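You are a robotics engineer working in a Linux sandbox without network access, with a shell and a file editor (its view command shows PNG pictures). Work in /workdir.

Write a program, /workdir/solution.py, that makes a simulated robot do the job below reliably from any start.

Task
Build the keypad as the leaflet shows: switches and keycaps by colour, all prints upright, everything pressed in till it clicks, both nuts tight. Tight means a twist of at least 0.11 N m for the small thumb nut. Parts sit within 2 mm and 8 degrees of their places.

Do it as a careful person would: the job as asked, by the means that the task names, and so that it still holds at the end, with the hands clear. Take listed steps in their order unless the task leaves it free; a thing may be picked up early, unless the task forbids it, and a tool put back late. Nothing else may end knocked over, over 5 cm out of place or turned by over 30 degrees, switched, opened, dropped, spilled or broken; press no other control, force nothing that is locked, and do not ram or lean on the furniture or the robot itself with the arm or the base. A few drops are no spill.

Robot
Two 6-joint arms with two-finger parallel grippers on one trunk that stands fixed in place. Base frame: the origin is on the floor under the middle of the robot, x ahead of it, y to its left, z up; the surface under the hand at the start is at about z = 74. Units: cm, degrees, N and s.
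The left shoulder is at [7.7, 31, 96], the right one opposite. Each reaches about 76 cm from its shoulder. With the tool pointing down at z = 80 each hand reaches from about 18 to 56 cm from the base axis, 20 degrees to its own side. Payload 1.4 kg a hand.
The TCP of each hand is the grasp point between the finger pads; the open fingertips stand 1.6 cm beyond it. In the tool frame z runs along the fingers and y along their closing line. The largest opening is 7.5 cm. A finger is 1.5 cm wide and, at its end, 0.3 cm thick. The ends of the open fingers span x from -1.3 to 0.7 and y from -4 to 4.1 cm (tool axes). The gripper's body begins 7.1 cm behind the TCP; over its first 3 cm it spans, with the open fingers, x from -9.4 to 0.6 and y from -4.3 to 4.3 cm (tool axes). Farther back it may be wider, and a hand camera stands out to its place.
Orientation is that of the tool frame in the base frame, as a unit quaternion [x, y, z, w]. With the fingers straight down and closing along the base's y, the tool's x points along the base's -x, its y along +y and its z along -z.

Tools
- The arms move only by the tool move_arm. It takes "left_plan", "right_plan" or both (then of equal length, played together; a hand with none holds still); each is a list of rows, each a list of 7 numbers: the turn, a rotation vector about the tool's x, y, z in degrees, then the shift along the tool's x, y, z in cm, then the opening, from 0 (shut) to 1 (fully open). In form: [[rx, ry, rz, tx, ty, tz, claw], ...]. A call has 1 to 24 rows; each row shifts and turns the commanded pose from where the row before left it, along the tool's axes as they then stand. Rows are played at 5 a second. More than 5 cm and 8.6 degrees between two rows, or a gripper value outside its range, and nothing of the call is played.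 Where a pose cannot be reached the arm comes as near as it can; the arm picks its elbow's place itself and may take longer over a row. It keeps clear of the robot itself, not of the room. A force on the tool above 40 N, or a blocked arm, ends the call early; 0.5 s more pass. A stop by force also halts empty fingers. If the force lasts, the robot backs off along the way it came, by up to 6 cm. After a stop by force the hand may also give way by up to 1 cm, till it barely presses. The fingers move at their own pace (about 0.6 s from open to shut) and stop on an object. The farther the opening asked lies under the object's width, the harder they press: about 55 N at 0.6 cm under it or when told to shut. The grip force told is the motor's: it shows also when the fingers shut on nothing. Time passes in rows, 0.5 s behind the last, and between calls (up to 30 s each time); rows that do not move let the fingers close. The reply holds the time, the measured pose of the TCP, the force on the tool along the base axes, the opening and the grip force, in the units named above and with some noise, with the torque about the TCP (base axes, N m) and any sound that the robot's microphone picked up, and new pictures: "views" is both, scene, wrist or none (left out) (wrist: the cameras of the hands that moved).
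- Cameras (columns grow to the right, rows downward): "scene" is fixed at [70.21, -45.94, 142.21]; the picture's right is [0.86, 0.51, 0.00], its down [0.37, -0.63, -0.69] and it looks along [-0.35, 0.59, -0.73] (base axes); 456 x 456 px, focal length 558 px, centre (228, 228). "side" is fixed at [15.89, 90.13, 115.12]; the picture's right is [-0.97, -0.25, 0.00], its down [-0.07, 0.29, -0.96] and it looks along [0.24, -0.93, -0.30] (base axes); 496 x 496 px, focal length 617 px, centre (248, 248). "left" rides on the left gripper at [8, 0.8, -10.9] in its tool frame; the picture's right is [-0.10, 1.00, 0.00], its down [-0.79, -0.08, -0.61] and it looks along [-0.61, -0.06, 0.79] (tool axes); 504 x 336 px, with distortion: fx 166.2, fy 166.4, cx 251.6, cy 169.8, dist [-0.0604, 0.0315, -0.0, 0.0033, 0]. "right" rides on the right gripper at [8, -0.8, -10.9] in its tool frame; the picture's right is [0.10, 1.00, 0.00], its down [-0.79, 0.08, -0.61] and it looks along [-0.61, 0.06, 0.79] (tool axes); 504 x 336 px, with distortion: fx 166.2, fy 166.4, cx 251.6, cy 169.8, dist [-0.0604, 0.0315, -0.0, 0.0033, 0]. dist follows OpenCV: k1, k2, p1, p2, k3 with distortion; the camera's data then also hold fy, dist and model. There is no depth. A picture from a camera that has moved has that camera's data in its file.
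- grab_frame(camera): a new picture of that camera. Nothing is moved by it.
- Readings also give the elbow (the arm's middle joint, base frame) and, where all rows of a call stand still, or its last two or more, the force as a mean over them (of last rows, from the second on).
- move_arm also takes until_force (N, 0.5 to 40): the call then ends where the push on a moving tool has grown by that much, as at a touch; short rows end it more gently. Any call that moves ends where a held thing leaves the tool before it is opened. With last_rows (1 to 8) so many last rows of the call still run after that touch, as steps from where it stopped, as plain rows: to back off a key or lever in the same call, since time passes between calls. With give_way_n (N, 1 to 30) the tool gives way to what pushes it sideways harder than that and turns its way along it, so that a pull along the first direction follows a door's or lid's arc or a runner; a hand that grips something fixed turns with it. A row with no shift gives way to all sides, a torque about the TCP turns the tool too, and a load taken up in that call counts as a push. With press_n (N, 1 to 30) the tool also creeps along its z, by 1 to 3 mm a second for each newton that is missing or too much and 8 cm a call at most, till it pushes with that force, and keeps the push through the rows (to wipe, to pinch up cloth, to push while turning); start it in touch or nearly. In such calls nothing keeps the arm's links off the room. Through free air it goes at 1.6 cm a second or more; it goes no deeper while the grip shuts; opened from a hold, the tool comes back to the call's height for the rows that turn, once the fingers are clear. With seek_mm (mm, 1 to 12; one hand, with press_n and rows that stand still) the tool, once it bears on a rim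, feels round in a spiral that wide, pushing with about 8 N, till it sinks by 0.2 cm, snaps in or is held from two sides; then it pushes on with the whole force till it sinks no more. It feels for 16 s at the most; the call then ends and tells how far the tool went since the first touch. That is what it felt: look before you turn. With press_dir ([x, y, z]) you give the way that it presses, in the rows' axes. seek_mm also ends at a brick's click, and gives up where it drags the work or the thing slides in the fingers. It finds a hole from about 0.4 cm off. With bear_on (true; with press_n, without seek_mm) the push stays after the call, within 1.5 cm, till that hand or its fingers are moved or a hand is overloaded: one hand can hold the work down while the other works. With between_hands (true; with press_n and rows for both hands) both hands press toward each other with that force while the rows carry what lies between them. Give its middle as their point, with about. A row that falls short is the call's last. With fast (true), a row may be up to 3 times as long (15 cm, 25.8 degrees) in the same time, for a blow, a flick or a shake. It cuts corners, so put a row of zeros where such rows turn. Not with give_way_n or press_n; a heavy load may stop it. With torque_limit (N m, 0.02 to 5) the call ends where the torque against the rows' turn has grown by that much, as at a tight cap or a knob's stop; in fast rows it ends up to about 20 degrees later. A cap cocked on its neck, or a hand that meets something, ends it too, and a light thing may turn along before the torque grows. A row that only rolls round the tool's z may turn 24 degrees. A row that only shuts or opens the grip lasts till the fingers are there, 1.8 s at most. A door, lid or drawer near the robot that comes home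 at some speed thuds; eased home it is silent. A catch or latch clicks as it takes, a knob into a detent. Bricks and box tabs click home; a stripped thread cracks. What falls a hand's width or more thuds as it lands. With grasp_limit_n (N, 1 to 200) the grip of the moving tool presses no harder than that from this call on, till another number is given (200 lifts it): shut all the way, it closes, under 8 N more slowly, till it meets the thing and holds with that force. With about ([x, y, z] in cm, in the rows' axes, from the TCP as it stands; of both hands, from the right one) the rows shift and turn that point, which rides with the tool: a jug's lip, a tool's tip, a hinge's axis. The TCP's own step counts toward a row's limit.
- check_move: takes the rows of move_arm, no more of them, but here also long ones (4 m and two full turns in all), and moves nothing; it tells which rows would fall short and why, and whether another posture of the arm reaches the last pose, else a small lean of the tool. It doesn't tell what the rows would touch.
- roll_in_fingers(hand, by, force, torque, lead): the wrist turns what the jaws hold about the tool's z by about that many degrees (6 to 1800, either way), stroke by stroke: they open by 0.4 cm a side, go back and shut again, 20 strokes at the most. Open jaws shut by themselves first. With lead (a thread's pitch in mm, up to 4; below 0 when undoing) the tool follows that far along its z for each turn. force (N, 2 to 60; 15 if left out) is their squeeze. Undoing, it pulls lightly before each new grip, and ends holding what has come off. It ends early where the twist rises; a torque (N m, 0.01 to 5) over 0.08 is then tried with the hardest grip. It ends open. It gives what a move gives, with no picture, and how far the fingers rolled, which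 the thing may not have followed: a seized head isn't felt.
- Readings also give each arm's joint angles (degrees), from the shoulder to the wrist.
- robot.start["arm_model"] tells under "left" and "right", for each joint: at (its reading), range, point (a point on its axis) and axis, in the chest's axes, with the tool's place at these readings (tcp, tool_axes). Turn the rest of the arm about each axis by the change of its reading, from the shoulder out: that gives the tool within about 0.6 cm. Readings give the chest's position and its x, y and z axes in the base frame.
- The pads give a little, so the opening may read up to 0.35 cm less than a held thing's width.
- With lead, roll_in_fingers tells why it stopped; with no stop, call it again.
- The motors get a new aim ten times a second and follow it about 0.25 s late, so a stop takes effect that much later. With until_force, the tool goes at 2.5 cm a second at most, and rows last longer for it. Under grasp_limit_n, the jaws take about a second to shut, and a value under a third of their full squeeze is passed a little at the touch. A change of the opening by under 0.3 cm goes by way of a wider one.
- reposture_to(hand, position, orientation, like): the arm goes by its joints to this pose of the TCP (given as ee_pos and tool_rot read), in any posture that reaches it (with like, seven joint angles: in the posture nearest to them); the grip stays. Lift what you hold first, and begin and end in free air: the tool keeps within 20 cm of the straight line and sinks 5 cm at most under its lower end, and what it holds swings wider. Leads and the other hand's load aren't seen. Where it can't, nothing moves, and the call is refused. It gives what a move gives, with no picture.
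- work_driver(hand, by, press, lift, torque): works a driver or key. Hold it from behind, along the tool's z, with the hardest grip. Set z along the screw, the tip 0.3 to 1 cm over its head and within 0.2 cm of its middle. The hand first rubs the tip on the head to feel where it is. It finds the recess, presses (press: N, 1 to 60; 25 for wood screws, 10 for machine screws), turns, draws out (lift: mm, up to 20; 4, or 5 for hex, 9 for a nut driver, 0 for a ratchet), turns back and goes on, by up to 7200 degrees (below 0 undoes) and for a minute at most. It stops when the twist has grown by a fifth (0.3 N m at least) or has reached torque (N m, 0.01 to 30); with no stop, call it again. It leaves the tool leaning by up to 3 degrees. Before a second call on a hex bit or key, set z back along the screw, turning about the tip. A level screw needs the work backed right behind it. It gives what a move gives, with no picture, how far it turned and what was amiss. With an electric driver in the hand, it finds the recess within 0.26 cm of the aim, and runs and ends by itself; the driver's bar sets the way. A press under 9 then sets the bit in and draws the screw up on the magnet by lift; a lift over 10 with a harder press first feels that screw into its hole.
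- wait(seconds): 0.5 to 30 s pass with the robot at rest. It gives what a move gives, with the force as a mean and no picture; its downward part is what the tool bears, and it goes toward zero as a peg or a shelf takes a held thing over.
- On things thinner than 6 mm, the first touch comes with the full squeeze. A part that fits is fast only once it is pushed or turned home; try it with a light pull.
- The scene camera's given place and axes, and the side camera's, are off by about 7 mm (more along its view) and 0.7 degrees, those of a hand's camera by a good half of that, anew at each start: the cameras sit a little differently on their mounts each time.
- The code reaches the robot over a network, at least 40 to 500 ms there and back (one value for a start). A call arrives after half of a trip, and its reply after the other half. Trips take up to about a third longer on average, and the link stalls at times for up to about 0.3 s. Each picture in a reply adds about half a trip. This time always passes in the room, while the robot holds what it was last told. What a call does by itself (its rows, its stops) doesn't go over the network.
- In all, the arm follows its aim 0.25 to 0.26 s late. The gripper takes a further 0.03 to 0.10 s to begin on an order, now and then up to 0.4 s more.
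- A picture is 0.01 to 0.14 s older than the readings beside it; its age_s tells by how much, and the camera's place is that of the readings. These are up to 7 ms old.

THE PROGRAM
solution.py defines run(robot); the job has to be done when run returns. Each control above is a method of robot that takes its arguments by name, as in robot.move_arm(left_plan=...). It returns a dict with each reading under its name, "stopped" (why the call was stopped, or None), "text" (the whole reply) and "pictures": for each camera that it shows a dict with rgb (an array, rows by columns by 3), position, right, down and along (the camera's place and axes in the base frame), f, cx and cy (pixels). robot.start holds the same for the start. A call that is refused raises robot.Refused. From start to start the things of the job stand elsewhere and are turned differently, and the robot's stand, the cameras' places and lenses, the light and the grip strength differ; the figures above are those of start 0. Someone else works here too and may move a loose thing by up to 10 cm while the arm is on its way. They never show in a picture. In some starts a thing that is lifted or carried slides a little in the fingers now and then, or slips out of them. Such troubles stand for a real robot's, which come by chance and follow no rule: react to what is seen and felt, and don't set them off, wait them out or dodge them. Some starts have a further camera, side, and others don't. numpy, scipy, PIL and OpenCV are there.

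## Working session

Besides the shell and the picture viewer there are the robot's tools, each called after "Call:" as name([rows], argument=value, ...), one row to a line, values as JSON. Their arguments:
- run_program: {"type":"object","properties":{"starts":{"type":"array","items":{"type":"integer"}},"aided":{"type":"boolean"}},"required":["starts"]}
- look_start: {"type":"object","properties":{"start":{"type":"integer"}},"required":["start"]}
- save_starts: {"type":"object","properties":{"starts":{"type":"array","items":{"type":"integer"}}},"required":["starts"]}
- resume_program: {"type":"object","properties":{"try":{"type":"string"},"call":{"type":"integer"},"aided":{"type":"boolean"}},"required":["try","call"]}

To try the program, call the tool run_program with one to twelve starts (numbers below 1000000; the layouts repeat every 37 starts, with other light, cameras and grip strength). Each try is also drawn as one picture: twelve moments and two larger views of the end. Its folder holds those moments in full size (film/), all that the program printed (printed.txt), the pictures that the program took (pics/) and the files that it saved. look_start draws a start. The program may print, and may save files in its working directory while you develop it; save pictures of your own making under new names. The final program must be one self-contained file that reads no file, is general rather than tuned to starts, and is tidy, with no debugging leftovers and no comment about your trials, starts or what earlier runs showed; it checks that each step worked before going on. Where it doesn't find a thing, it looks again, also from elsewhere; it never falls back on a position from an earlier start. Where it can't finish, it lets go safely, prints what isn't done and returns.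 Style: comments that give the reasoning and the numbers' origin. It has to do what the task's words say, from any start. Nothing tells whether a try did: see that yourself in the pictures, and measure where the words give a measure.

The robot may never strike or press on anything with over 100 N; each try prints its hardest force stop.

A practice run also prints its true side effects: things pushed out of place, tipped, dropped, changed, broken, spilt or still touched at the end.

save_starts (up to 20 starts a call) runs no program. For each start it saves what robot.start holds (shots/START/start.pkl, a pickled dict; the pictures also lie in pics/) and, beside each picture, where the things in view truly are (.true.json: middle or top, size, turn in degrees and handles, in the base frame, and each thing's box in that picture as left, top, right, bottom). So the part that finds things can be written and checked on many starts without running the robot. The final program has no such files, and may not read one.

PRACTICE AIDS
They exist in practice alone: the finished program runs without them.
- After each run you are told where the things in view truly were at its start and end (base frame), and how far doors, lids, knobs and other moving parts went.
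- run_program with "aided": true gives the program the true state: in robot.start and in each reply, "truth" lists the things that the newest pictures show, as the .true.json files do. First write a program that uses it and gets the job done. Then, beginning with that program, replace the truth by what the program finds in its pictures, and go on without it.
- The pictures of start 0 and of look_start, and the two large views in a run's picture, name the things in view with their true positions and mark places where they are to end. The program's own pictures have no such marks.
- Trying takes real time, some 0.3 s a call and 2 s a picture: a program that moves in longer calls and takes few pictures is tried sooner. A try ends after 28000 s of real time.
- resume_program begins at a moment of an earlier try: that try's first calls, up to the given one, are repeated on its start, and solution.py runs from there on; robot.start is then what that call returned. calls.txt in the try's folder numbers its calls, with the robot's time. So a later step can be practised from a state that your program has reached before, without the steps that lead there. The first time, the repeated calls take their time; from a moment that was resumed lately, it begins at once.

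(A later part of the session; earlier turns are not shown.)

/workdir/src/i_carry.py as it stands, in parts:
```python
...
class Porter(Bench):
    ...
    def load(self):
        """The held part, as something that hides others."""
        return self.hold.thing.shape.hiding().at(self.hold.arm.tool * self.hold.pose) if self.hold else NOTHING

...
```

```bash
cd /workdir; f=runs/037_start1014/log.txt; grep -E "pop|snap" runs/037_start1014/texts.txt | cut -c1-80 | tr '\n' ';'; echo; awk '/PART blue cap/{p=1} p' $f | grep -vE "lowered|in hand|  pad |identify|turned|back |then " | cut -c1-170 | head -120
```

```text
338 659.6 move_arm ['heard: snap'];340 662.1 move_arm ['heard: pop'];349 673.4 move_arm ['heard: snap'];398 739.5 move_arm ['heard: snap'];400 741.9 move_arm ['heard: pop'];434 793.7 move_arm ['heard: snap'];472 840.4 move_arm ['heard: snap'];500 878.4 move_arm ['heard: snap'];501 879.6 move_arm ['heard: pop'];515 895.3 move_arm ['heard: snap'];541 929.5 move_arm ['heard: snap'];542 930.7 move_arm ['heard: pop'];555 947.5 move_arm ['heard: snap'];591 996.4 move_arm ['heard: snap'];627 1045.3 move_arm ['heard: snap'];650 1076.5 move_arm ['heard: snap'];717 1175.3 move_arm ['heard: snap'];747 1212.3 move_arm ['heard: snap'];806 1290.2 move_arm ['heard: snap'];827 1319.5 move_arm ['heard: pop, pop'];902 1418.8 move_arm ['heard: snap'];1176 1780.0 move_arm ['heard: snap'];1262 1895.8 move_arm ['heard: snap'];1316 1967.8 move_arm ['heard: snap'];1343 2009.1 move_arm ['heard: snap'];1377 2055.2 move_arm ['heard: snap'];
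PART blue cap [51.96 -5.73 74.00 yaw 5.9 tilt 0.0] votes [21.92  3.89 32.79  4.04] [n 688 t 1140 real 1872 cpu 66 loose 0]
  plan blue cap cost 1.51 right 180 16 (0, 0, 0) direct
  grip 1.68 off [-0.03  0.01 -0.03] F [-1.3 -0.4  0.1]
   ref aim [-0.36 -0.49] at [-0.41 -0.46 -0.05] F 4.90 
   tap aim [0. 0.] at [-0.07  0.04 -0.27] F 4.50 
  IN blue cap right residual [-0.06  0.04 -0.1 ] [-0.03 -0.04  0.11] [n 708 t 1165 real 1907 cpu 68 loose 0]
   touch blue cap right 16 [ 0.15 -0.13 -0.28] F [-0.2 -1.9  3.1] 
   poke 8 blue cap [ 0.05 -0.17 -0.12] F [-1.5 -0.3  7.4] heard: snap [n 717 t 1175 real 1920 cpu 68 loose -1]
PART green cap [54.64 -13.84 74.00 yaw -15.5 tilt 0.0] votes [6.3  5.13 6.66 8.91] [n 719 t 1178 real 1924 cpu 68 loose 0]
  plan green cap cost 1.77 right 180 16 (0, 0, 0) direct
  grip 1.68 off [-0.03 -0.13  0.09] F [ 0.1 -0.7  0.3]
   ref aim [-0.36 -0.49] at [-0.32 -0.65 -0.09] F 5.10 
   tap aim [0. 0.] at [ 0.   -0.06 -0.26] F 3.90 
  IN green cap right residual [ 0.02 -0.03 -0.14] [0.06 0.02 0.13] [n 737 t 1201 real 1956 cpu 70 loose 0]
   touch green cap right 16 [ 0.03 -0.06 -0.29] F [-2.3 -2.   4.4] 
   poke 8 green cap [-0.06 -0.13 -0.15] F [0.8 0.7 9.6]  [n 746 t 1211 real 1970 cpu 70 loose 0]
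   poke 14 green cap [-0.08 -0.11  0.01] F [ 0.6  0.4 14.1] heard: snap [n 747 t 1212 real 1973 cpu 70 loose -1]
PART yellow cap [38.47 -14.35 74.01 yaw 73.2 tilt 0.0] votes [13.37  1.88  9.57  1.97] [n 749 t 1215 real 1977 cpu 70 loose 0]
  plan yellow cap cost 2.75 right 0 0 (0, 0, 0) ('via', '[31.20 -1.80 74.00 yaw 0.0 tilt 0.0]', 'left', 0, 0, 0)
  grip 1.72 off [-0.01 -0.04 -0.03] F [-0.3 -0.1  1.4]
  set down [31.41 -1.52 74.24 yaw 0.2 tilt 0.7] [n 771 t 1244 real 2014 cpu 73 loose 0]
PART yellow cap [31.41 -1.52 74.00 yaw 0.2 tilt 0.0] votes [14.45  2.01 10.39  2.16] [n 774 t 1248 real 2018 cpu 73 loose 0]
  plan yellow cap cost 0.19 left 0 0 (0, 0, 0) direct
  refit 0.00 0 -> 0.81 21 [-0.25 -0.53  0.02]
  grip 1.72 off [-0.02 -0.02  0.02] F [-0.1 -0.2  0.3]
   ref aim [-0.36 -0.49] at [-0.48 -0.42 -0.2 ] F 3.90 
   tap aim [0. 0.] at [-0.12 -0.05 -0.12] F 4.10 
   tap aim [0.02 0.  ] at [ 0.15  0.08 -0.31] F 2.80 
  IN yellow cap left residual [ 0.14  0.14 -0.09] [-0.14  0.14  0.09] [n 796 t 1279 real 2062 cpu 75 loose 0]
   touch yellow cap left 0 [ 0.05 -0.06 -0.26] F [-0.1  0.9  1.5] 
   poke 8 yellow cap [-0.03 -0.01 -0.04] F [ 0.3 -1.3 11.4] heard: snap [n 806 t 1290 real 2079 cpu 75 loose -1]
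PART orange cap [36.18 -23.32 74.00 yaw -14.4 tilt 0.0] votes [ 7.15 10.16  7.06  7.46] [n 808 t 1293 real 2083 cpu 75 loose 0]
  plan orange cap cost 4.21 right 0 -32 (0, 0, 0) ('via', '[32.80 -1.80 74.00 yaw -30.0 tilt 0.0]', 'left', 0, 8, 0)
  grip 1.72 off [0.06 0.15 0.05] F [-1.1 -0.2 -0.2]
  set down [33.14 -1.70 75.67 yaw -29.7 tilt 0.8] [n 825 t 1317 real 2118 cpu 78 loose 0]
     .. opened heard: pop, pop
SLACKEN right 64 [n 829 t 1321 real 2130 cpu 80 loose 2]
SLACKEN right 88 [n 843 t 1340 real 2156 cpu 82 loose 2]
  way to poke orange switch right 180 0 0.00
   touch orange switch right 0 [-0.02  0.11 -0.07] F [-1.1  0.1  3.9] 
   poke 8 orange switch [-0.14  0.   -0.  ] F [-1.  -0.4  7.2]  [n 866 t 1372 real 2201 cpu 84 loose 2]
  way to poke yellow cap right 90 0 0.00
   touch yellow cap right 0 [ 0.11 -0.1  -0.21] F [-0.7  1.   0.8] 
   poke 8 yellow cap [ 0.01 -0.22 -0.02] F [0.4 0.2 8.8]  [n 879 t 1388 real 2222 cpu 86 loose 2]
  way to poke red switch right 120 0 0.00
   touch red switch right 0 [-0.02 -0.12 -0.03] F [-1.5  0.5  2.6] 
   poke 8 red switch [ 0.03 -0.11  0.02] F [-0.2 -0.3  7.6]  [n 890 t 1403 real 2243 cpu 87 loose 2]
  way to poke controller right 210 0 0.00
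   touch controller right 0 [-0.12  0.03 -0.25] F [-1.8 -1.5 -0.4] 
   poke 8 controller [-0.07  0.13  0.2 ] F [-0.4  0.3  7.1] heard: snap [n 902 t 1419 real 2265 cpu 89 loose 1]
  way to poke white switch right 120 0 0.00
   touch white switch right 0 [-0.07  0.07 -0.04] F [1.1 0.4 5.4] 
   poke 8 white switch [0.01 0.1  0.  ] F [-1.2 -0.3  7.3]  [n 914 t 1434 real 2288 cpu 91 loose 1]
  way to poke display left 330 0 0.00
   touch display left 0 [ 0.08 -0.04 -0.1 ] F [-1.9  1.2  2.8] 
   poke 8 display [-0.06  0.12  0.02] F [-1.3  0.   9.1]  [n 926 t 1453 real 2313 cpu 93 loose 1]
  way to poke orange switch right 180 0 0.00
   touch orange switch right 0 [-0.12  0.09 -0.11] F [-1.8 -0.5  1.8] 
   poke 8 orange switch [-0.16  0.03  0.01] F [0.8 0.2 7.1]  [n 941 t 1474 real 2340 cpu 94 loose 1]
   poke 14 orange switch [-0.17  0.04  0.09] F [-0.9  0.2 13.5]  [n 942 t 1476 real 2344 cpu 94 loose 1]
  way to poke yellow cap right 90 0 0.00
   touch yellow cap right 0 [ 0.11 -0.04 -0.15] F [ 0.1 -0.1  0.9] 
   poke 8 yellow cap [-0.02 -0.15  0.  ] F [ 0.5  0.5 10.8]  [n 955 t 1492 real 2366 cpu 96 loose 1]
   poke 14 yellow cap [-0.05 -0.15  0.06] F [-0.4 -0.2 12.8]  [n 956 t 1493 real 2370 cpu 96 loose 1]
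  way to poke red switch right 120 0 0.00
   touch red switch right 0 [ 0.06 -0.03 -0.04] F [-0.6 -0.5  2.6] 
   poke 8 red switch [ 0.13 -0.04  0.01] F [-0.7 -1.1  7.2]  [n 967 t 1507 real 2393 cpu 97 loose 1]
   poke 14 red switch [ 0.07 -0.1   0.07] F [ 1.3  0.8 14.3]  [n 968 t 1509 real 2396 cpu 98 loose 1]
  way to poke controller right 210 0 0.00
   touch controller right 0 [-0.01 -0.08  0.11] F [-0.1  0.4  2.4] 
   poke 8 controller [ 0.03 -0.01  0.2 ] F [-0.8 -0.5  7.4]  [n 979 t 1524 real 2419 cpu 99 loose 1]
   poke 14 controller [0.03 0.02 0.26] F [ 0.9 -0.4 13.7]  [n 980 t 1525 real 2423 cpu 99 loose 1]
  way to poke white switch right 120 0 0.00
   touch white switch right 0 [-0.05 -0.06 -0.02] F [-0.9 -0.3  4.1] 
   poke 8 white switch [-0.04 -0.07  0.01] F [-2.6 -0.2  8.7]  [n 992 t 1540 real 2446 cpu 101 loose 1]
   poke 14 white switch [-0.02 -0.06  0.06] F [-1.1 -0.5 13.4]  [n 993 t 1542 real 2450 cpu 101 loose 1]
  way to poke display left 330 0 0.00
   touch display left 0 [ 0.1   0.08 -0.07] F [-1.6 -0.6  4.2] 
   poke 8 display [0.03 0.21 0.02] F [-2.7  0.5  8.5]  [n 1005 t 1560 real 2476 cpu 102 loose 1]
   poke 14 display [-0.    0.28  0.11] F [ 0.7  0.5 16.5]  [n 1006 t 1561 real 2480 cpu 102 loose 1]
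  way to poke green cap left 90 0 0.00
   touch green cap left 0 [-0.03  0.04 -0.16] F [0.1 1.  0.4] 
   poke 8 green cap [-0.11 -0.05  0.02] F [-0.7  1.2  9.2]  [n 1018 t 1577 real 2504 cpu 104 loose 1]
   poke 14 green cap [-0.09 -0.06  0.12] F [ 0.3  0.2 16. ]  [n 1019 t 1579 real 2509 cpu 104 loose 1]
  way to poke blue cap left 90 0 0.00
   touch blue cap left 0 [-0.02 -0.11 -0.24] F [0.1 0.3 0.6] 
   poke 8 blue cap [ 0.04 -0.08  0.02] F [-0.5 -0.7  9.9]  [n 1031 t 1593 real 2530 cpu 105 loose 1]
   poke 14 blue cap [ 0.09 -0.07  0.16] F [-2.   1.3 14.9]  [n 1032 t 1595 real 2533 cpu 105 loose 1]
  way to poke orange switch right 180 0 0.00
   touch orange switch right 0 [-0.06  0.01 -0.29] F [-0.7 -0.6  0.1] 
   poke 8 orange switch [-0.09 -0.09  0.02] F [0.5 0.3 9.9]  [n 1047 t 1616 real 2558 cpu 107 loose 1]
   poke 14 orange switch [-0.14 -0.1   0.08] F [-1.4 -0.1 14.9]  [n 1048 t 1617 real 2562 cpu 107 loose 1]
  way to poke yellow cap right 90 0 0.00
   touch yellow cap right 0 [ 0.01  0.05 -0.09] F [-0.7 -0.9  4. ] 
   poke 8 yellow cap [-0.08 -0.02 -0.05] F [0.8 0.  7.8]  [n 1059 t 1631 real 2582 cpu 108 loose 1]
   poke 14 yellow cap [-0.14 -0.09  0.09] F [-0.8 -0.4 14.1]  [n 1060 t 1632 real 2586 cpu 108 loose 1]
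  way to poke red switch right 120 0 0.00
   touch red switch right 0 [ 0.04 -0.05 -0.17] F [0.3 0.8 0.6] 
   poke 8 red switch [ 0.05 -0.05  0.01] F [ 0.5 -0.2  7. ]  [n 1074 t 1649 real 2606 cpu 110 loose 1]
   poke 14 red switch [ 0.08 -0.05  0.08] F [-0.1  1.4 13.9]  [n 1075 t 1650 real 2610 cpu 110 loose 1]
  way to poke controller right 210 0 0.00
   touch controller right 0 [-0.02  0.1   0.13] F [-0.2 -1.2  2.7] 
   poke 8 controller [-0.04  0.12  0.2 ] F [-0.9 -0.1  7.7]  [n 1085 t 1664 real 2629 cpu 111 loose 1]
   poke 14 controller [0.03 0.22 0.28] F [-0.7  0.4 13. ]  [n 1086 t 1666 real 2633 cpu 111 loose 1]
  way to poke white switch right 120 0 0.00
   touch white switch right 0 [-0.01 -0.04 -0.08] F [-0.9  0.1  0.6] 
   poke 8 white switch [-0.04 -0.11 -0.01] F [-0.7  0.6  8.2]  [n 1099 t 1683 real 2655 cpu 113 loose 1]
   poke 14 white switch [-0.05 -0.13  0.06] F [-0.5 -1.  12.8]  [n 1100 t 1684 real 2659 cpu 113 loose 1]
  way to poke display left 330 0 0.00
   touch display left 0 [-0.02 -0.05 -0.07] F [ 0.4 -1.1  5.3] 
   poke 8 display [-0.13  0.07  0.01] F [-1.3 -1.   9.4]  [n 1112 t 1702 real 2681 cpu 115 loose 1]
   poke 14 display [-0.2   0.19  0.1 ] F [-0.4  0.8 15.8]  [n 1113 t 1704 real 2684 cpu 115 loose 1]
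  way to poke green cap left 90 0 0.00
   touch green cap left 0 [ 0.02 -0.07 -0.1 ] F [0.2 0.9 2.7] 
   poke 8 green cap [ 0.02 -0.06  0.02] F [-0.7  0.   8.7]  [n 1124 t 1719 real 2704 cpu 116 loose 1]
   poke 14 green cap [ 0.06 -0.04  0.08] F [-1.8  0.3 14.3]  [n 1125 t 1720 real 2707 cpu 116 loose 1]
  way to poke blue cap left 90 0 0.00
   touch blue cap left 0 [-0.03 -0.04 -0.11] F [0.  0.7 0.1] 
   poke 8 blue cap [ 0.01 -0.08  0.05] F [-0.7  0.1 10. ]  [n 1141 t 1738 real 2727 cpu 118 loose 1]
   poke 14 blue cap [ 0.03 -0.06  0.13] F [-0.4  1.3 15.6]  [n 1142 t 1740 real 2731 cpu 118 loose 1]
```

```bash
cd /workdir; f=runs/037_start1022/log.txt; head -12 $f | cut -c1-150; awk '/PART white switch/{p=1} /PART blue cap/{p=0} p' $f | cut -c1-190 | head -70; grep -vE "snap|fall short" runs/037_start1022/texts.txt | cut -c1-200
```

```text
  adopt plate [54.59 -5.30 75.08 yaw 90.6 tilt 0.2]
  adopt board [32.67 18.78 75.14 yaw -88.1 tilt 0.9]
  adopt base [45.04 8.66 74.08 yaw -88.3 tilt 1.0]
  adopt nut [50.49 20.22 74.00 yaw -0.0 tilt 0.0] 0.79
  adopt knob [51.04 7.48 74.00 yaw 0.0 tilt 0.0] 0.78
  adopt red switch [44.92 24.66 74.00 yaw 7.4 tilt 0.0] 0.71
  adopt knob [61.54 5.21 74.00 yaw -0.0 tilt 0.0] 0.62
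  adopt controller [27.14 10.21 74.00 yaw 122.0 tilt 0.0] 0.47
  adopt nut [64.51 -16.36 74.00 yaw -0.0 tilt 0.0] 0.42
  missing [('cap', 'blue'), ('cap', 'orange')]
PART board [32.93 19.08 75.21 yaw -88.0 tilt 0.1] votes [0.] [n 33 t 64 real 85 cpu 10 loose 0]
  plan board cost 5.62 left 0 0 (0, 0, 0) direct
PART white switch [55.90 19.87 74.02 yaw 24.7 tilt 0.1] votes [0.] [n 554 t 978 real 1555 cpu 55 loose 0]
  plan white switch cost 2.87 left 270 8 (0, 0, 0) direct
  identify white switch -> white switch 1.08 votes [0.]
  lowered 0 [-0.08 -0.06 -0.51] [ 0.13 -0.14  0.  ]
  grip 0.00 off [-0.18  0.06  0.02] F [-1.4  0.   3.6]
  TROUBLE the jaws did not close on the white switch as they should [n 563 t 989 real 1566 cpu 56 loose 0]
  NOT THERE white switch [56.02 19.87 74.02 yaw 24.9 tilt 0.0] {'base': (0.84, 499)}
  adopt white switch [54.97 18.91 74.00 yaw 18.4 tilt 0.0] 1.13
  adopt blue cap [53.25 1.78 74.00 yaw 5.7 tilt 0.0] 1.09
PART white switch [54.97 18.91 74.00 yaw 18.4 tilt 0.0] votes [0.] [n 567 t 995 real 1572 cpu 57 loose 0]
  plan white switch cost 2.62 left 0 8 (0, 0, 0) direct
  identify white switch -> white switch 1.26 votes [0.]
  lowered 0 [-0.03  0.02  0.05] [ 0.13  0.06 -0.08]
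  grip 1.22 off [-0.13  0.01  0.1 ] F [-2.2  1.1  0.3]
  in hand 7 0.93 0.96 [0.09 0.17 0.24] [ 0.32  0.02 -0.  ]
  pad [45.28 9.09 74.03 yaw -87.9 tilt 0.2] (0.83, 387) slip [ 0.12  0.02 -0.13] [ 0.07 -0.   -0.07] [n 578 t 1011 real 1590 cpu 58 loose 0]
  in hand 1 0.73 0.90 [-0.17  0.12  0.43] [0.02 0.   0.  ]
   ref aim [-0.4  -0.01] at [-0.27 -0.18  0.31] F 3.70 
   tap aim [0. 0.] at [-0.02 -0.05 -0.05] F 2.60 
  TROUBLE the white switch has slipped [n 586 t 1022 real 1606 cpu 58 loose 0]
  search switch white [43.43  4.91 80.12] 0
  stray? white switch 0.15 [46.30 9.89 76.87 yaw 176.1 tilt 36.1]
  search switch white [54.92 18.82 74.  ] 0
  adopt orange cap [72.97 -5.48 74.00 yaw 48.6 tilt 0.0] 0.77
  stray? white switch 0.23 [46.83 -0.74 75.29 yaw -171.7 tilt 129.3]
  search switch white [32.92 19.07 75.21] 0
  stray? white switch 0.41 [43.64 4.41 76.19 yaw 2.1 tilt 7.6]
  stray! white switch 0.15 [43.48 4.33 76.19 yaw -7.5 tilt 11.9] [n 614 t 1065 real 1656 cpu 65 loose 0]
  search switch white [54.89 -4.63 75.14] 0
  stray? white switch 0.00 None
  search switch white [45.07  8.78 75.98] 0
  stray? white switch 0.26 [43.10 4.64 76.42 yaw 0.4 tilt 2.2]
  search switch white [33.6  8. ] 0
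  stray? white switch 0.19 [45.09 18.04 77.71 yaw 1.9 tilt 86.7]
  search switch white [51.6  8. ] 0
  stray? white switch 0.07 [47.09 16.61 76.13 yaw -89.7 tilt 21.5]
  search switch white [65.6  8. ] 0
  refit 0.53 18 -> 0.89 47 [ 0.11  0.32 -0.01]
  stray? white switch 0.07 [45.91 7.18 76.94 yaw -92.2 tilt 70.5]
  search switch white [65.6 26. ] 0
  stray? white switch 0.00 None
  search switch white [51.6 26. ] 0
  stray? white switch 0.10 [63.88 40.23 73.95 yaw 61.5 tilt 15.4]
  search switch white [33.6 26. ] 0
  stray? white switch 0.07 [44.15 17.04 78.08 yaw 98.9 tilt 92.1]
  search switch white [ 65.6 -26. ] 0
  stray? white switch 0.00 None
  search switch white [ 51.6 -26. ] 0
  stray? white switch 0.12 [60.67 -18.87 74.66 yaw 94.4 tilt 77.4]
  search switch white [ 33.6 -26. ] 0
  stray? white switch 0.00 None
  search switch white [33.6 -8. ] 0
  stray? white switch 0.00 None
  search switch white [51.6 -8. ] 0
  stray? white switch 0.33 [56.86 -29.13 75.20 yaw -79.6 tilt 131.5]
  search switch white [65.6 -8. ] 0
  stray? white switch 0.35 [61.99 -28.75 75.19 yaw -74.1 tilt 132.6]
  stray! white switch 0.05 [60.86 -29.00 74.64 yaw -177.8 tilt 106.1] [n 710 t 1222 real 1827 cpu 88 loose 0]
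  search switch white [33.6  8. ] 50
  stray? white switch 0.19 [42.08 4.64 77.20 yaw 85.1 tilt 66.5]
  search switch white [51.6  8. ] 50
  stray? white switch 0.15 [46.53 15.93 76.78 yaw 87.7 tilt 69.1]
  search switch white [65.6  8. ] 50
  refit 0.18 20 -> 0.45 57 [-0.08  0.29 -0.01]
  stray? white switch 0.51 [48.65 -3.16 75.30 yaw 175.4 tilt 131.5]
  stray! white switch 0.05 [48.15 -3.74 73.90 yaw 62.9 tilt 1.0] [n 739 t 1275 real 1886 cpu 96 loose 0]
  search switch white [65.6 26. ] 50
  stray? white switch 0.00 None
  search switch white [51.6 26. ] 50
  stray? white switch 0.67 [43.19 5.38 77.16 yaw 3.7 tilt 2.9]
209 413.4 move_arm ['stopped in row 22 (left hand): the torque grew by the amount asked; the commanded pose is now the measured one']
213 420.6 move_arm ['stopped in row 8 (left hand): the torque grew by the amount asked; the commanded pose is now the measured one']
319 654.5 move_arm ['stopped in row 23 (left hand): the torque grew by the amount asked; the commanded pose is now the measured one']
323 661.7 move_arm ['stopped in row 8 (left hand): the torque grew by the amount asked; the commanded pose is now the measured one']
1049 1724.7 move_arm ['heard: pop']
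```

View /workdir/runs/037_start1022/film.png

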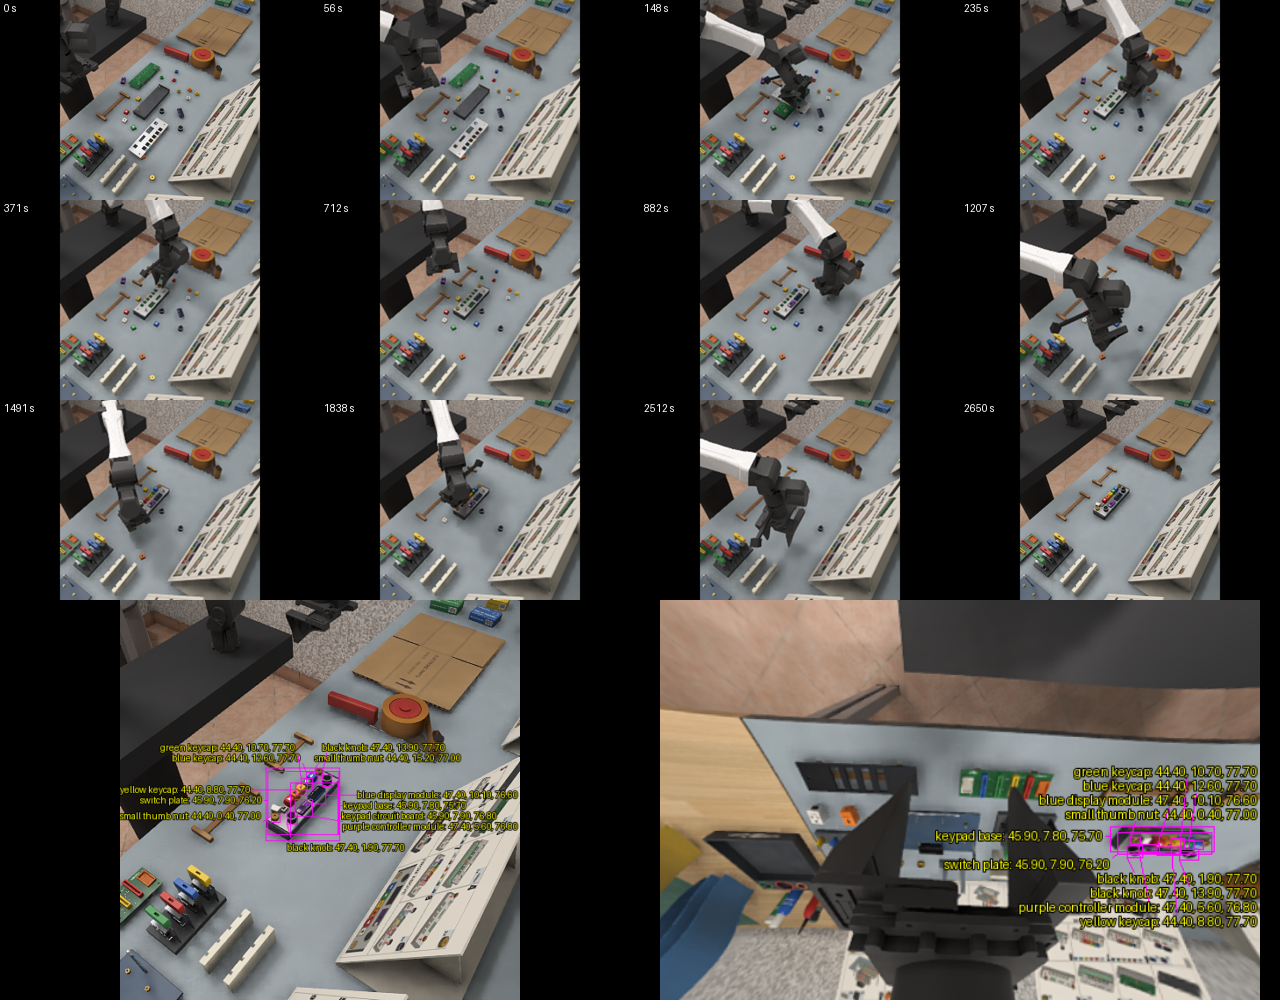

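```bash
cd /workdir/tools; cat show.py | head -30; python - <<'EOF'
import pickle
D=pickle.load(open('/workdir/runs/037_start1022/dev.pkl','rb')); print([(s['n'],s['arm']) for s in D['shots'] if 555<s['n']<620])
EOF
```

```text
"""python show.py RUN n n n ... : shots with the map drawn in -> /tmp/show.png"""
from replay import *
D,arms=load(sys.argv[1]); ims=[]
if len(sys.argv)==2: print([(s['n'],s['arm'][0],s['hold'] and s['hold'][0]) for s in D['shots']]); sys.exit()
crop=eval(os.environ.get('CROP','(92,0,412,240)')); sc=int(os.environ.get('SC',2))
for n in map(int,sys.argv[2:]):
    S=min(D['shots'],key=lambda s:abs(s['n']-n)); a,sh=restore(S,arms)
    items=[(t.shape,t.pose,(0,255,255)) for t in things_of(S)] if os.environ.get('MAP','1')=='1' else []
    if S['hold'] and os.environ.get('HOLD','1')=='1': items.append((SHAPES[S['hold'][0]],sh.pose*a.mount.inv()*Pose(*S['hold'][2:])))
    im=np.ascontiguousarray(draw(sh,items,sc,crop)); cv2.putText(im,str(S['n']),(5,20),0,0.7,(0,0,255),2); ims.append(im)
k=int(os.environ.get('COLS',2)); ims+=[ims[0]*0]*(-len(ims)%k)
cv2.imwrite('/tmp/show.png',np.vstack([np.hstack(ims[i:i+k]) for i in range(0,len(ims),k)]))
[(558, 'left'), (567, 'left'), (571, 'left'), (576, 'left'), (578, 'left'), (590, 'left'), (593, 'left'), (596, 'left'), (599, 'left'), (602, 'left'), (605, 'left'), (608, 'left'), (611, 'left'), (614, 'left'), (618, 'right')]
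```

```bash
cd /workdir; f=runs/037_start1032/log.txt; awk '/PART blue switch/{p=1} p' $f | grep -vE "lowered|in hand|  pad |turned|back |then " | cut -c1-170 | head -150; grep -vE "fall short|torque grew" runs/037_start1032/texts.txt | cut -c1-260
```

```text
PART blue switch [53.28 16.87 73.98 yaw -12.3 tilt 0.0] votes [0.] [n 526 t 930 real 1653 cpu 83 loose 0]
  plan blue switch cost 1.69 left 90 0 (0, 0, 0) direct
  identify blue switch -> blue switch 1.23 votes [0.]
  grip 1.44 off [ 0.03 -0.23 -0.04] F [-1.7  0.   0.6]
   ref aim [-0.4   0.01] at [-0.4   0.07  0.01] F 2.30 
   tap aim [0. 0.] at [-0.1  -0.09 -0.11] F 3.10 
   tap aim [0.02 0.  ] at [ 0.01 -0.05 -0.12] F 3.50 
   tap aim [0.   0.05] at [ 0.03 -0.03 -0.1 ] F 3.00 
   tap aim [0.   0.08] at [ 0.02  0.08 -0.44] F 3.10 
   press sunk 0.38 of 0.45 F [ 0.5 -1.   6.9] 
  IN blue switch left residual [-0.   -0.01  0.03] [ 0.   -0.01 -0.03] [n 550 t 964 real 1703 cpu 84 loose 0]
   touch blue switch left 0 [-0.09 -0.02 -0.18] F [-1.5  0.6  2.5] heard: snap
PART green switch [33.24 4.48 74.00 yaw 2.0 tilt 0.0] votes [0.] [n 560 t 976 real 1727 cpu 84 loose 0]
  plan green switch cost 1.69 left 0 0 (0, 0, 0) direct
  identify green switch -> green switch 0.97 votes [0.]
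  grip 1.44 off [-0.13 -0.14 -0.09] F [-0.5  0.7  0.4]
  refit 0.55 81 -> 0.69 94 [ 0.08  0.32 -0.04]
   ref aim [-0.4   0.01] at [-0.45  0.09 -0.05] F 3.30 
   tap aim [0. 0.] at [-0.04 -0.12 -0.12] F 2.70 
   tap aim [0.   0.03] at [-0.11  0.04 -0.12] F 3.60 
   tap aim [0.02 0.03] at [ 0.01 -0.04 -0.12] F 3.10 
   tap aim [0.05 0.05] at [ 0.03 -0.03 -0.11] F 3.00 
   tap aim [0.02 0.08] at [-0.    0.08 -0.34] F 1.80 
   press sunk 0.28 of 0.45 F [ 1.4 -0.8  7.4] 
  IN green switch left residual [ 0.04 -0.02 -0.07] [-0.04 -0.02  0.07] [n 584 t 1008 real 1778 cpu 86 loose 0]
   touch green switch left 0 [-0.05 -0.03 -0.35] F [-0.5  0.3  2.3] 
   poke 8 green switch [-0.13  0.06 -0.1 ] F [-1.2  0.7  6.8] heard: snap [n 595 t 1021 real 1801 cpu 86 loose -1]
PART yellow switch [45.63 23.76 73.99 yaw 70.4 tilt 0.1] votes [0.] [n 597 t 1023 real 1806 cpu 86 loose 0]
  plan yellow switch cost 1.69 left 270 0 (0, 0, 0) direct
  identify yellow switch -> yellow switch 0.95 votes [0.]
  grip 1.44 off [-0.01  0.06  0.03] F [ 1.  -0.2 -0.3]
  !! 608 ['stopped in row 13 (left hand): the held thing left the tool; the commanded pose is now the measured one']
  TROUBLE the left arm was stopped on its way [n 608 t 1037 real 1822 cpu 87 loose 0]
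  search switch yellow [37.85  3.21 82.23] 0
  adopt yellow switch [42.69 14.35 74.00 yaw 36.7 tilt 0.0] 1.03
PART yellow switch [42.69 14.35 74.00 yaw 36.7 tilt 0.0] votes [0.] [n 615 t 1045 real 1832 cpu 87 loose 0]
  plan yellow switch cost 3.19 left 0 0 (0, 0, 0) direct
  identify yellow switch -> nut 0.52 votes [0.]
  grip 1.44 off [0.01 0.03 0.06] F [-0.3 -0.6  0.2]
  !! 631 ['stopped in row 10 (left hand): the held thing left the tool; the commanded pose is now the measured one']
  TROUBLE the left arm was stopped on its way [n 631 t 1064 real 1853 cpu 89 loose 0]
  search switch yellow [39.72 10.08 82.92] 0
  adopt yellow switch [54.01 23.57 74.00 yaw 34.7 tilt 0.0] 0.92
PART yellow switch [54.01 23.57 74.00 yaw 34.7 tilt 0.0] votes [0.] [n 638 t 1072 real 1862 cpu 89 loose 0]
  plan yellow switch cost 4.50 left 0 8 (0, 0, 0) ('via', '[32.80 1.40 74.00 yaw -60.0 tilt 0.0]', 'right', 180, 0, 0)
  identify yellow switch -> yellow switch 0.88 votes [0.]
  grip 1.44 off [-0.1  -0.07  0.06] F [-1.7  0.7  0.6]
  set down [32.80 1.56 74.20 yaw -59.7 tilt 0.4] [n 654 t 1094 real 1889 cpu 92 loose 0]
PART yellow switch [32.80 1.56 74.00 yaw -59.7 tilt 0.0] votes [0.] [n 657 t 1098 real 1893 cpu 92 loose 0]
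  plan yellow switch cost 1.82 right 90 0 (0, 0, 0) direct
  identify yellow switch -> None 0.00 votes [0.]
  NOT THERE yellow switch [32.79 1.66 74.00 yaw -60.6 tilt 0.0] {'base': (0.8, 191)}
  TROUBLE the yellow switch is not where it was [n 663 t 1108 real 1905 cpu 94 loose 0]
  search switch yellow [32.79  1.66 74.  ] 0
  adopt yellow switch [32.84 1.73 74.00 yaw 28.9 tilt 0.0] 0.83
PART yellow switch [32.84 1.73 74.00 yaw 28.9 tilt 0.0] votes [0.] [n 672 t 1122 real 1919 cpu 94 loose 0]
  plan yellow switch cost 1.80 right 0 0 (0, 0, 0) direct
  identify yellow switch -> None 0.00 votes [0.]
  NOT THERE yellow switch [32.79 1.66 74.00 yaw 32.1 tilt 0.0] {'base': (0.74, 177)}
  TROUBLE the yellow switch is not where it was [n 678 t 1131 real 1930 cpu 96 loose 0]
  search switch yellow [32.79  1.66 74.  ] 0
  stray? yellow switch 0.30 [35.95 31.45 74.39 yaw -168.9 tilt 41.4]
  search switch yellow [32.79  1.66 74.  ] 0
  adopt yellow switch [32.79 1.68 74.00 yaw 27.4 tilt 0.0] 0.72
  identify yellow switch -> yellow switch 0.68 votes [0.]
  refit 0.52 118 -> 0.60 137 [ 0.01  0.   -0.  ]
  stray! yellow switch 0.85 [32.82 1.63 74.02 yaw 32.3 tilt 2.2] [n 705 t 1170 real 1975 cpu 101 loose 0]
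PART yellow switch [32.79 1.65 74.00 yaw 31.2 tilt 0.0] votes [0.] [n 705 t 1170 real 1975 cpu 101 loose 0]
  plan yellow switch cost 1.79 right 0 0 (0, 0, 0) direct
  identify yellow switch -> None 0.00 votes [0.]
  NOT THERE yellow switch [32.75 1.60 74.00 yaw 30.4 tilt 0.0] {'base': (0.79, 192)}
  TROUBLE the yellow switch is not where it was [n 711 t 1180 real 1988 cpu 102 loose 0]
  search switch yellow [32.75  1.6  74.  ] 0
  stray? yellow switch 0.41 [36.12 31.40 74.39 yaw -169.0 tilt 41.7]
  stray! yellow switch 0.05 [36.04 31.05 74.44 yaw -175.3 tilt 63.6] [n 729 t 1206 real 2016 cpu 106 loose 0]
  search switch yellow [32.79  1.66 74.  ] 0
  adopt yellow switch [32.73 1.70 74.00 yaw 26.8 tilt 0.0] 0.78
  identify yellow switch -> yellow switch 0.19 votes [0.]
  NOT THERE yellow switch [33.05 1.25 74.00 yaw 28.0 tilt 0.0] {'base': (0.66, 219)}
  stray? yellow switch 0.88 [32.69 1.73 74.13 yaw 33.2 tilt 2.7]
  stray! yellow switch 0.82 [32.82 1.69 74.10 yaw 31.3 tilt 5.3] [n 747 t 1231 real 2045 cpu 109 loose 0]
  right yellow switch cost 0.95 left 0 0.25 0 0 tilt 5.35 -> 5.35
  grip 1.46 off [-0.12  0.07 -0.01] F [-0.6  1.3  1.4]
  set down [42.77 18.93 73.99 yaw -0.3 tilt 1.2] [n 759 t 1248 real 2067 cpu 111 loose 0]
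  TROUBLE the yellow switch had fallen [n 762 t 1252 real 2071 cpu 111 loose 0]
  search switch yellow [42.77 18.93 74.  ] 0
  adopt yellow switch [42.81 18.80 74.00 yaw 88.7 tilt 0.0] 0.93
PART yellow switch [42.81 18.80 74.00 yaw 88.7 tilt 0.0] votes [0.] [n 769 t 1261 real 2080 cpu 112 loose 0]
  plan yellow switch cost 4.38 left 180 0 (0, 0, 0) ('via', '[32.80 1.40 74.00 yaw -150.0 tilt 0.0]', 'right', 180, 0, 0)
  identify yellow switch -> yellow switch 0.89 votes [0.]
  grip 1.44 off [-0.05  0.07  0.03] F [-1.   0.1  0.3]
  set down [32.85 1.42 74.01 yaw -150.2 tilt 0.5] [n 791 t 1289 real 2112 cpu 114 loose 0]
PART yellow switch [32.85 1.42 74.00 yaw -150.2 tilt 0.0] votes [0.] [n 794 t 1293 real 2116 cpu 114 loose 0]
  plan yellow switch cost 1.81 right 180 0 (0, 0, 0) direct
  identify yellow switch -> None 0.00 votes [0.]
  NOT THERE yellow switch [32.83 1.54 74.00 yaw -152.4 tilt 0.0] {'base': (0.8, 185)}
  TROUBLE the yellow switch is not where it was [n 800 t 1303 real 2127 cpu 116 loose 0]
  search switch yellow [32.83  1.54 74.  ] 0
  adopt yellow switch [32.83 1.58 74.00 yaw 25.2 tilt 0.0] 1.00
PART yellow switch [32.83 1.58 74.00 yaw 25.2 tilt 0.0] votes [0.] [n 809 t 1316 real 2142 cpu 117 loose 0]
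  plan yellow switch cost 1.80 right 0 0 (0, 0, 0) direct
  identify yellow switch -> None 0.00 votes [0.]
  NOT THERE yellow switch [32.84 1.58 74.00 yaw 28.7 tilt 0.0] {'base': (0.77, 158)}
  TROUBLE the yellow switch is not where it was [n 815 t 1326 real 2152 cpu 118 loose 0]
  search switch yellow [32.84  1.58 74.  ] 0
  adopt yellow switch [32.85 1.60 74.00 yaw 28.5 tilt 0.0] 0.86
PART yellow switch [32.85 1.60 74.00 yaw 28.5 tilt 0.0] votes [0.] [n 824 t 1339 real 2167 cpu 119 loose 0]
  plan yellow switch cost 1.80 right 0 0 (0, 0, 0) direct
  identify yellow switch -> None 0.00 votes [0.]
  NOT THERE yellow switch [32.81 1.56 74.00 yaw 27.2 tilt 0.0] {'base': (0.8, 184)}
  TROUBLE the yellow switch is not where it was [n 830 t 1349 real 2178 cpu 121 loose 0]
  search switch yellow [32.81  1.56 74.  ] 0
  adopt yellow switch [32.86 1.60 74.00 yaw 29.5 tilt 0.0] 0.81
PART yellow switch [32.86 1.60 74.00 yaw 29.5 tilt 0.0] votes [0.] [n 839 t 1362 real 2191 cpu 121 loose 0]
  plan yellow switch cost 1.80 right 0 0 (0, 0, 0) direct
  identify yellow switch -> None 0.00 votes [0.]
  NOT THERE yellow switch [32.79 1.55 74.00 yaw 30.4 tilt 0.0] {'base': (0.8, 183)}
  TROUBLE the yellow switch is not where it was [n 845 t 1372 real 2202 cpu 123 loose 0]
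GAVE UP switch yellow the yellow switch would not go in (the yellow switch is not where it was)
PART orange switch [46.75 11.92 73.95 yaw 19.1 tilt 0.1] votes [0.] [n 846 t 1373 real 2203 cpu 123 loose 0]
  plan orange switch cost 1.69 left 0 0 (0, 0, 0) direct
  identify orange switch -> orange switch 1.20 votes [0.]
  grip 1.44 off [-0.17 -0.12  0.02] F [-0.7  0.7  0.2]
   ref aim [-0.4   0.01] at [-0.46  0.08 -0.13] F 2.90 
   tap aim [0. 0.] at [-0.16 -0.06 -0.09] F 4.60 
   tap aim [0. 0.] at [-0.15  0.02 -0.11] F 2.50 
   tap aim [0.02 0.  ] at [ 0.04  0.1  -0.43] F 2.90 
   press sunk 0.37 of 0.45 F [ 0.9 -0.9  7. ] 
  IN orange switch left residual [ 0.03 -0.02  0.02] [-0.03 -0.02 -0.02] [n 869 t 1407 real 2258 cpu 125 loose 0]
   touch orange switch left 0 [-0.01 -0.06 -0.13] F [-1.7  1.5  2. ] heard: snap
  identify red switch -> red switch 0.96 votes [0.]
PART red switch [32.48 24.76 74.03 yaw 58.5 tilt 0.0] votes [0.] [n 881 t 1422 real 2286 cpu 125 loose 0]
  plan red switch cost 1.69 left 270 0 (0, 0, 0) direct
  identify red switch -> red switch 1.05 votes [0.]
  grip 1.44 off [-0.1   0.08  0.03] F [0.3 0.2 0.6]
   ref aim [-0.4   0.01] at [-0.53  0.06 -0.05] F 2.30 
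   tap aim [0. 0.] at [-0.03  0.08 -0.42] F 1.90 
   press sunk 0.43 of 0.45 F [-1.9 -0.3  3.7] heard: snap
  IN red switch left residual [-0.03 -0.09  0.09] [ 0.03 -0.09 -0.09] [n 901 t 1447 real 2325 cpu 127 loose -1]
     .. eased heard: pop
  way to poke red switch left 0 0 0.00
   touch red switch left 0 [-0.03  0.01 -0.26] F [0.3 0.4 3.3] 
   poke 8 red switch [ 0.02 -0.03 -0.05] F [ 0.8 -1.8  9.1] heard: snap [n 916 t 1466 real 2355 cpu 128 loose 0]
  identify white switch -> display 0.18 votes [0.]
  NOT THERE white switch [55.01 7.62 73.98 yaw 8.9 tilt 0.1] {'base': (0.71, 355)}
  search switch white [32.79  1.55 74.  ] 0
  adopt white switch [54.55 7.87 74.00 yaw 6.4 tilt 0.0] 1.15
  adopt yellow switch [32.79 1.61 74.00 yaw 26.9 tilt 0.0] 0.86
PART white switch [54.55 7.87 74.00 yaw 6.4 tilt 0.0] votes [0.] [n 927 t 1480 real 2374 cpu 130 loose 0]
  plan white switch cost 3.49 left 0 16 (0, 0, 0) direct
74 138.7 move_arm ['stopped in row 1 (right hand): the held thing left the tool; the commanded pose is now the measured one']
196 324.1 move_arm ['stopped in row 2 (left hand): the held thing left the tool; the commanded pose is now the measured one']
458 843.1 move_arm ['heard: snap']
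523 925.9 move_arm ['heard: snap']
558 973.3 move_arm ['heard: snap']
595 1020.8 move_arm ['heard: snap']
608 1037.2 move_arm ['stopped in row 13 (left hand): the held thing left the tool; the commanded pose is now the measured one']
631 1063.9 move_arm ['stopped in row 10 (left hand): the held thing left the tool; the commanded pose is now the measured one']
876 1415.0 move_arm ['heard: snap']
901 1447.3 move_arm ['heard: snap']
902 1448.5 move_arm ['heard: pop']
916 1466.0 move_arm ['heard: snap']
958 1521.9 move_arm ['heard: snap']
983 1554.3 move_arm ['heard: snap']
986 1558.2 move_arm ['heard: pop']
1286 1942.9 move_arm ['heard: pop']
1318 1987.4 move_arm ['heard: snap']
1356 2033.1 move_arm ['heard: snap']
1500 2217.5 move_arm ['heard: pop']
1535 2269.3 move_arm ['stopped in row 1 (right hand): the held thing left the tool; the commanded pose is now the measured one']
1826 2638.9 move_arm ['stopped in row 8 (right hand): the held thing left the tool; the commanded pose is now the measured one']
1881 2711.9 move_arm ['heard: pop']
1930 2780.2 move_arm ["right hand out of reach, approached as far as the arm can: row 3 (row 3: the arm can't take that pose from this posture; short by 0.8 cm and 0.0 degrees)"]
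```

```bash
cd /workdir; ls; wc -l src/*.py exp/dev.py exp/dbg.py; cat build.sh
```

```text
__pycache__
build.sh
exp
old
pics
runs
shots
solution.py
src
src_v1
start0
tools
v
   106 src/a_geom.py
    88 src/b_shapes.py
    93 src/c_parts.py
   151 src/d_shot.py
   266 src/e_arm.py
   206 src/f_world.py
   225 src/fa_find.py
    79 src/fab_stray.py
    77 src/fb_terrain.py
   258 src/g_plan.py
   227 src/h_bench.py
   306 src/i_carry.py
    69 src/j_feel.py
   449 src/k_job.py
    48 exp/dev.py
    16 exp/dbg.py
  2664 total
#!/bin/bash
# dev build: ./build.sh [extra files]; final build: ./build.sh final
cd /workdir
if [ "$1" = final ]; then cat $(ls src/*.py | LC_ALL=C sort) | grep -v '#D$' > solution.py
else cat $(ls src/*.py | LC_ALL=C sort) exp/dbg.py exp/dev.py "$@" > solution.py; fi
python -m py_compile solution.py
```

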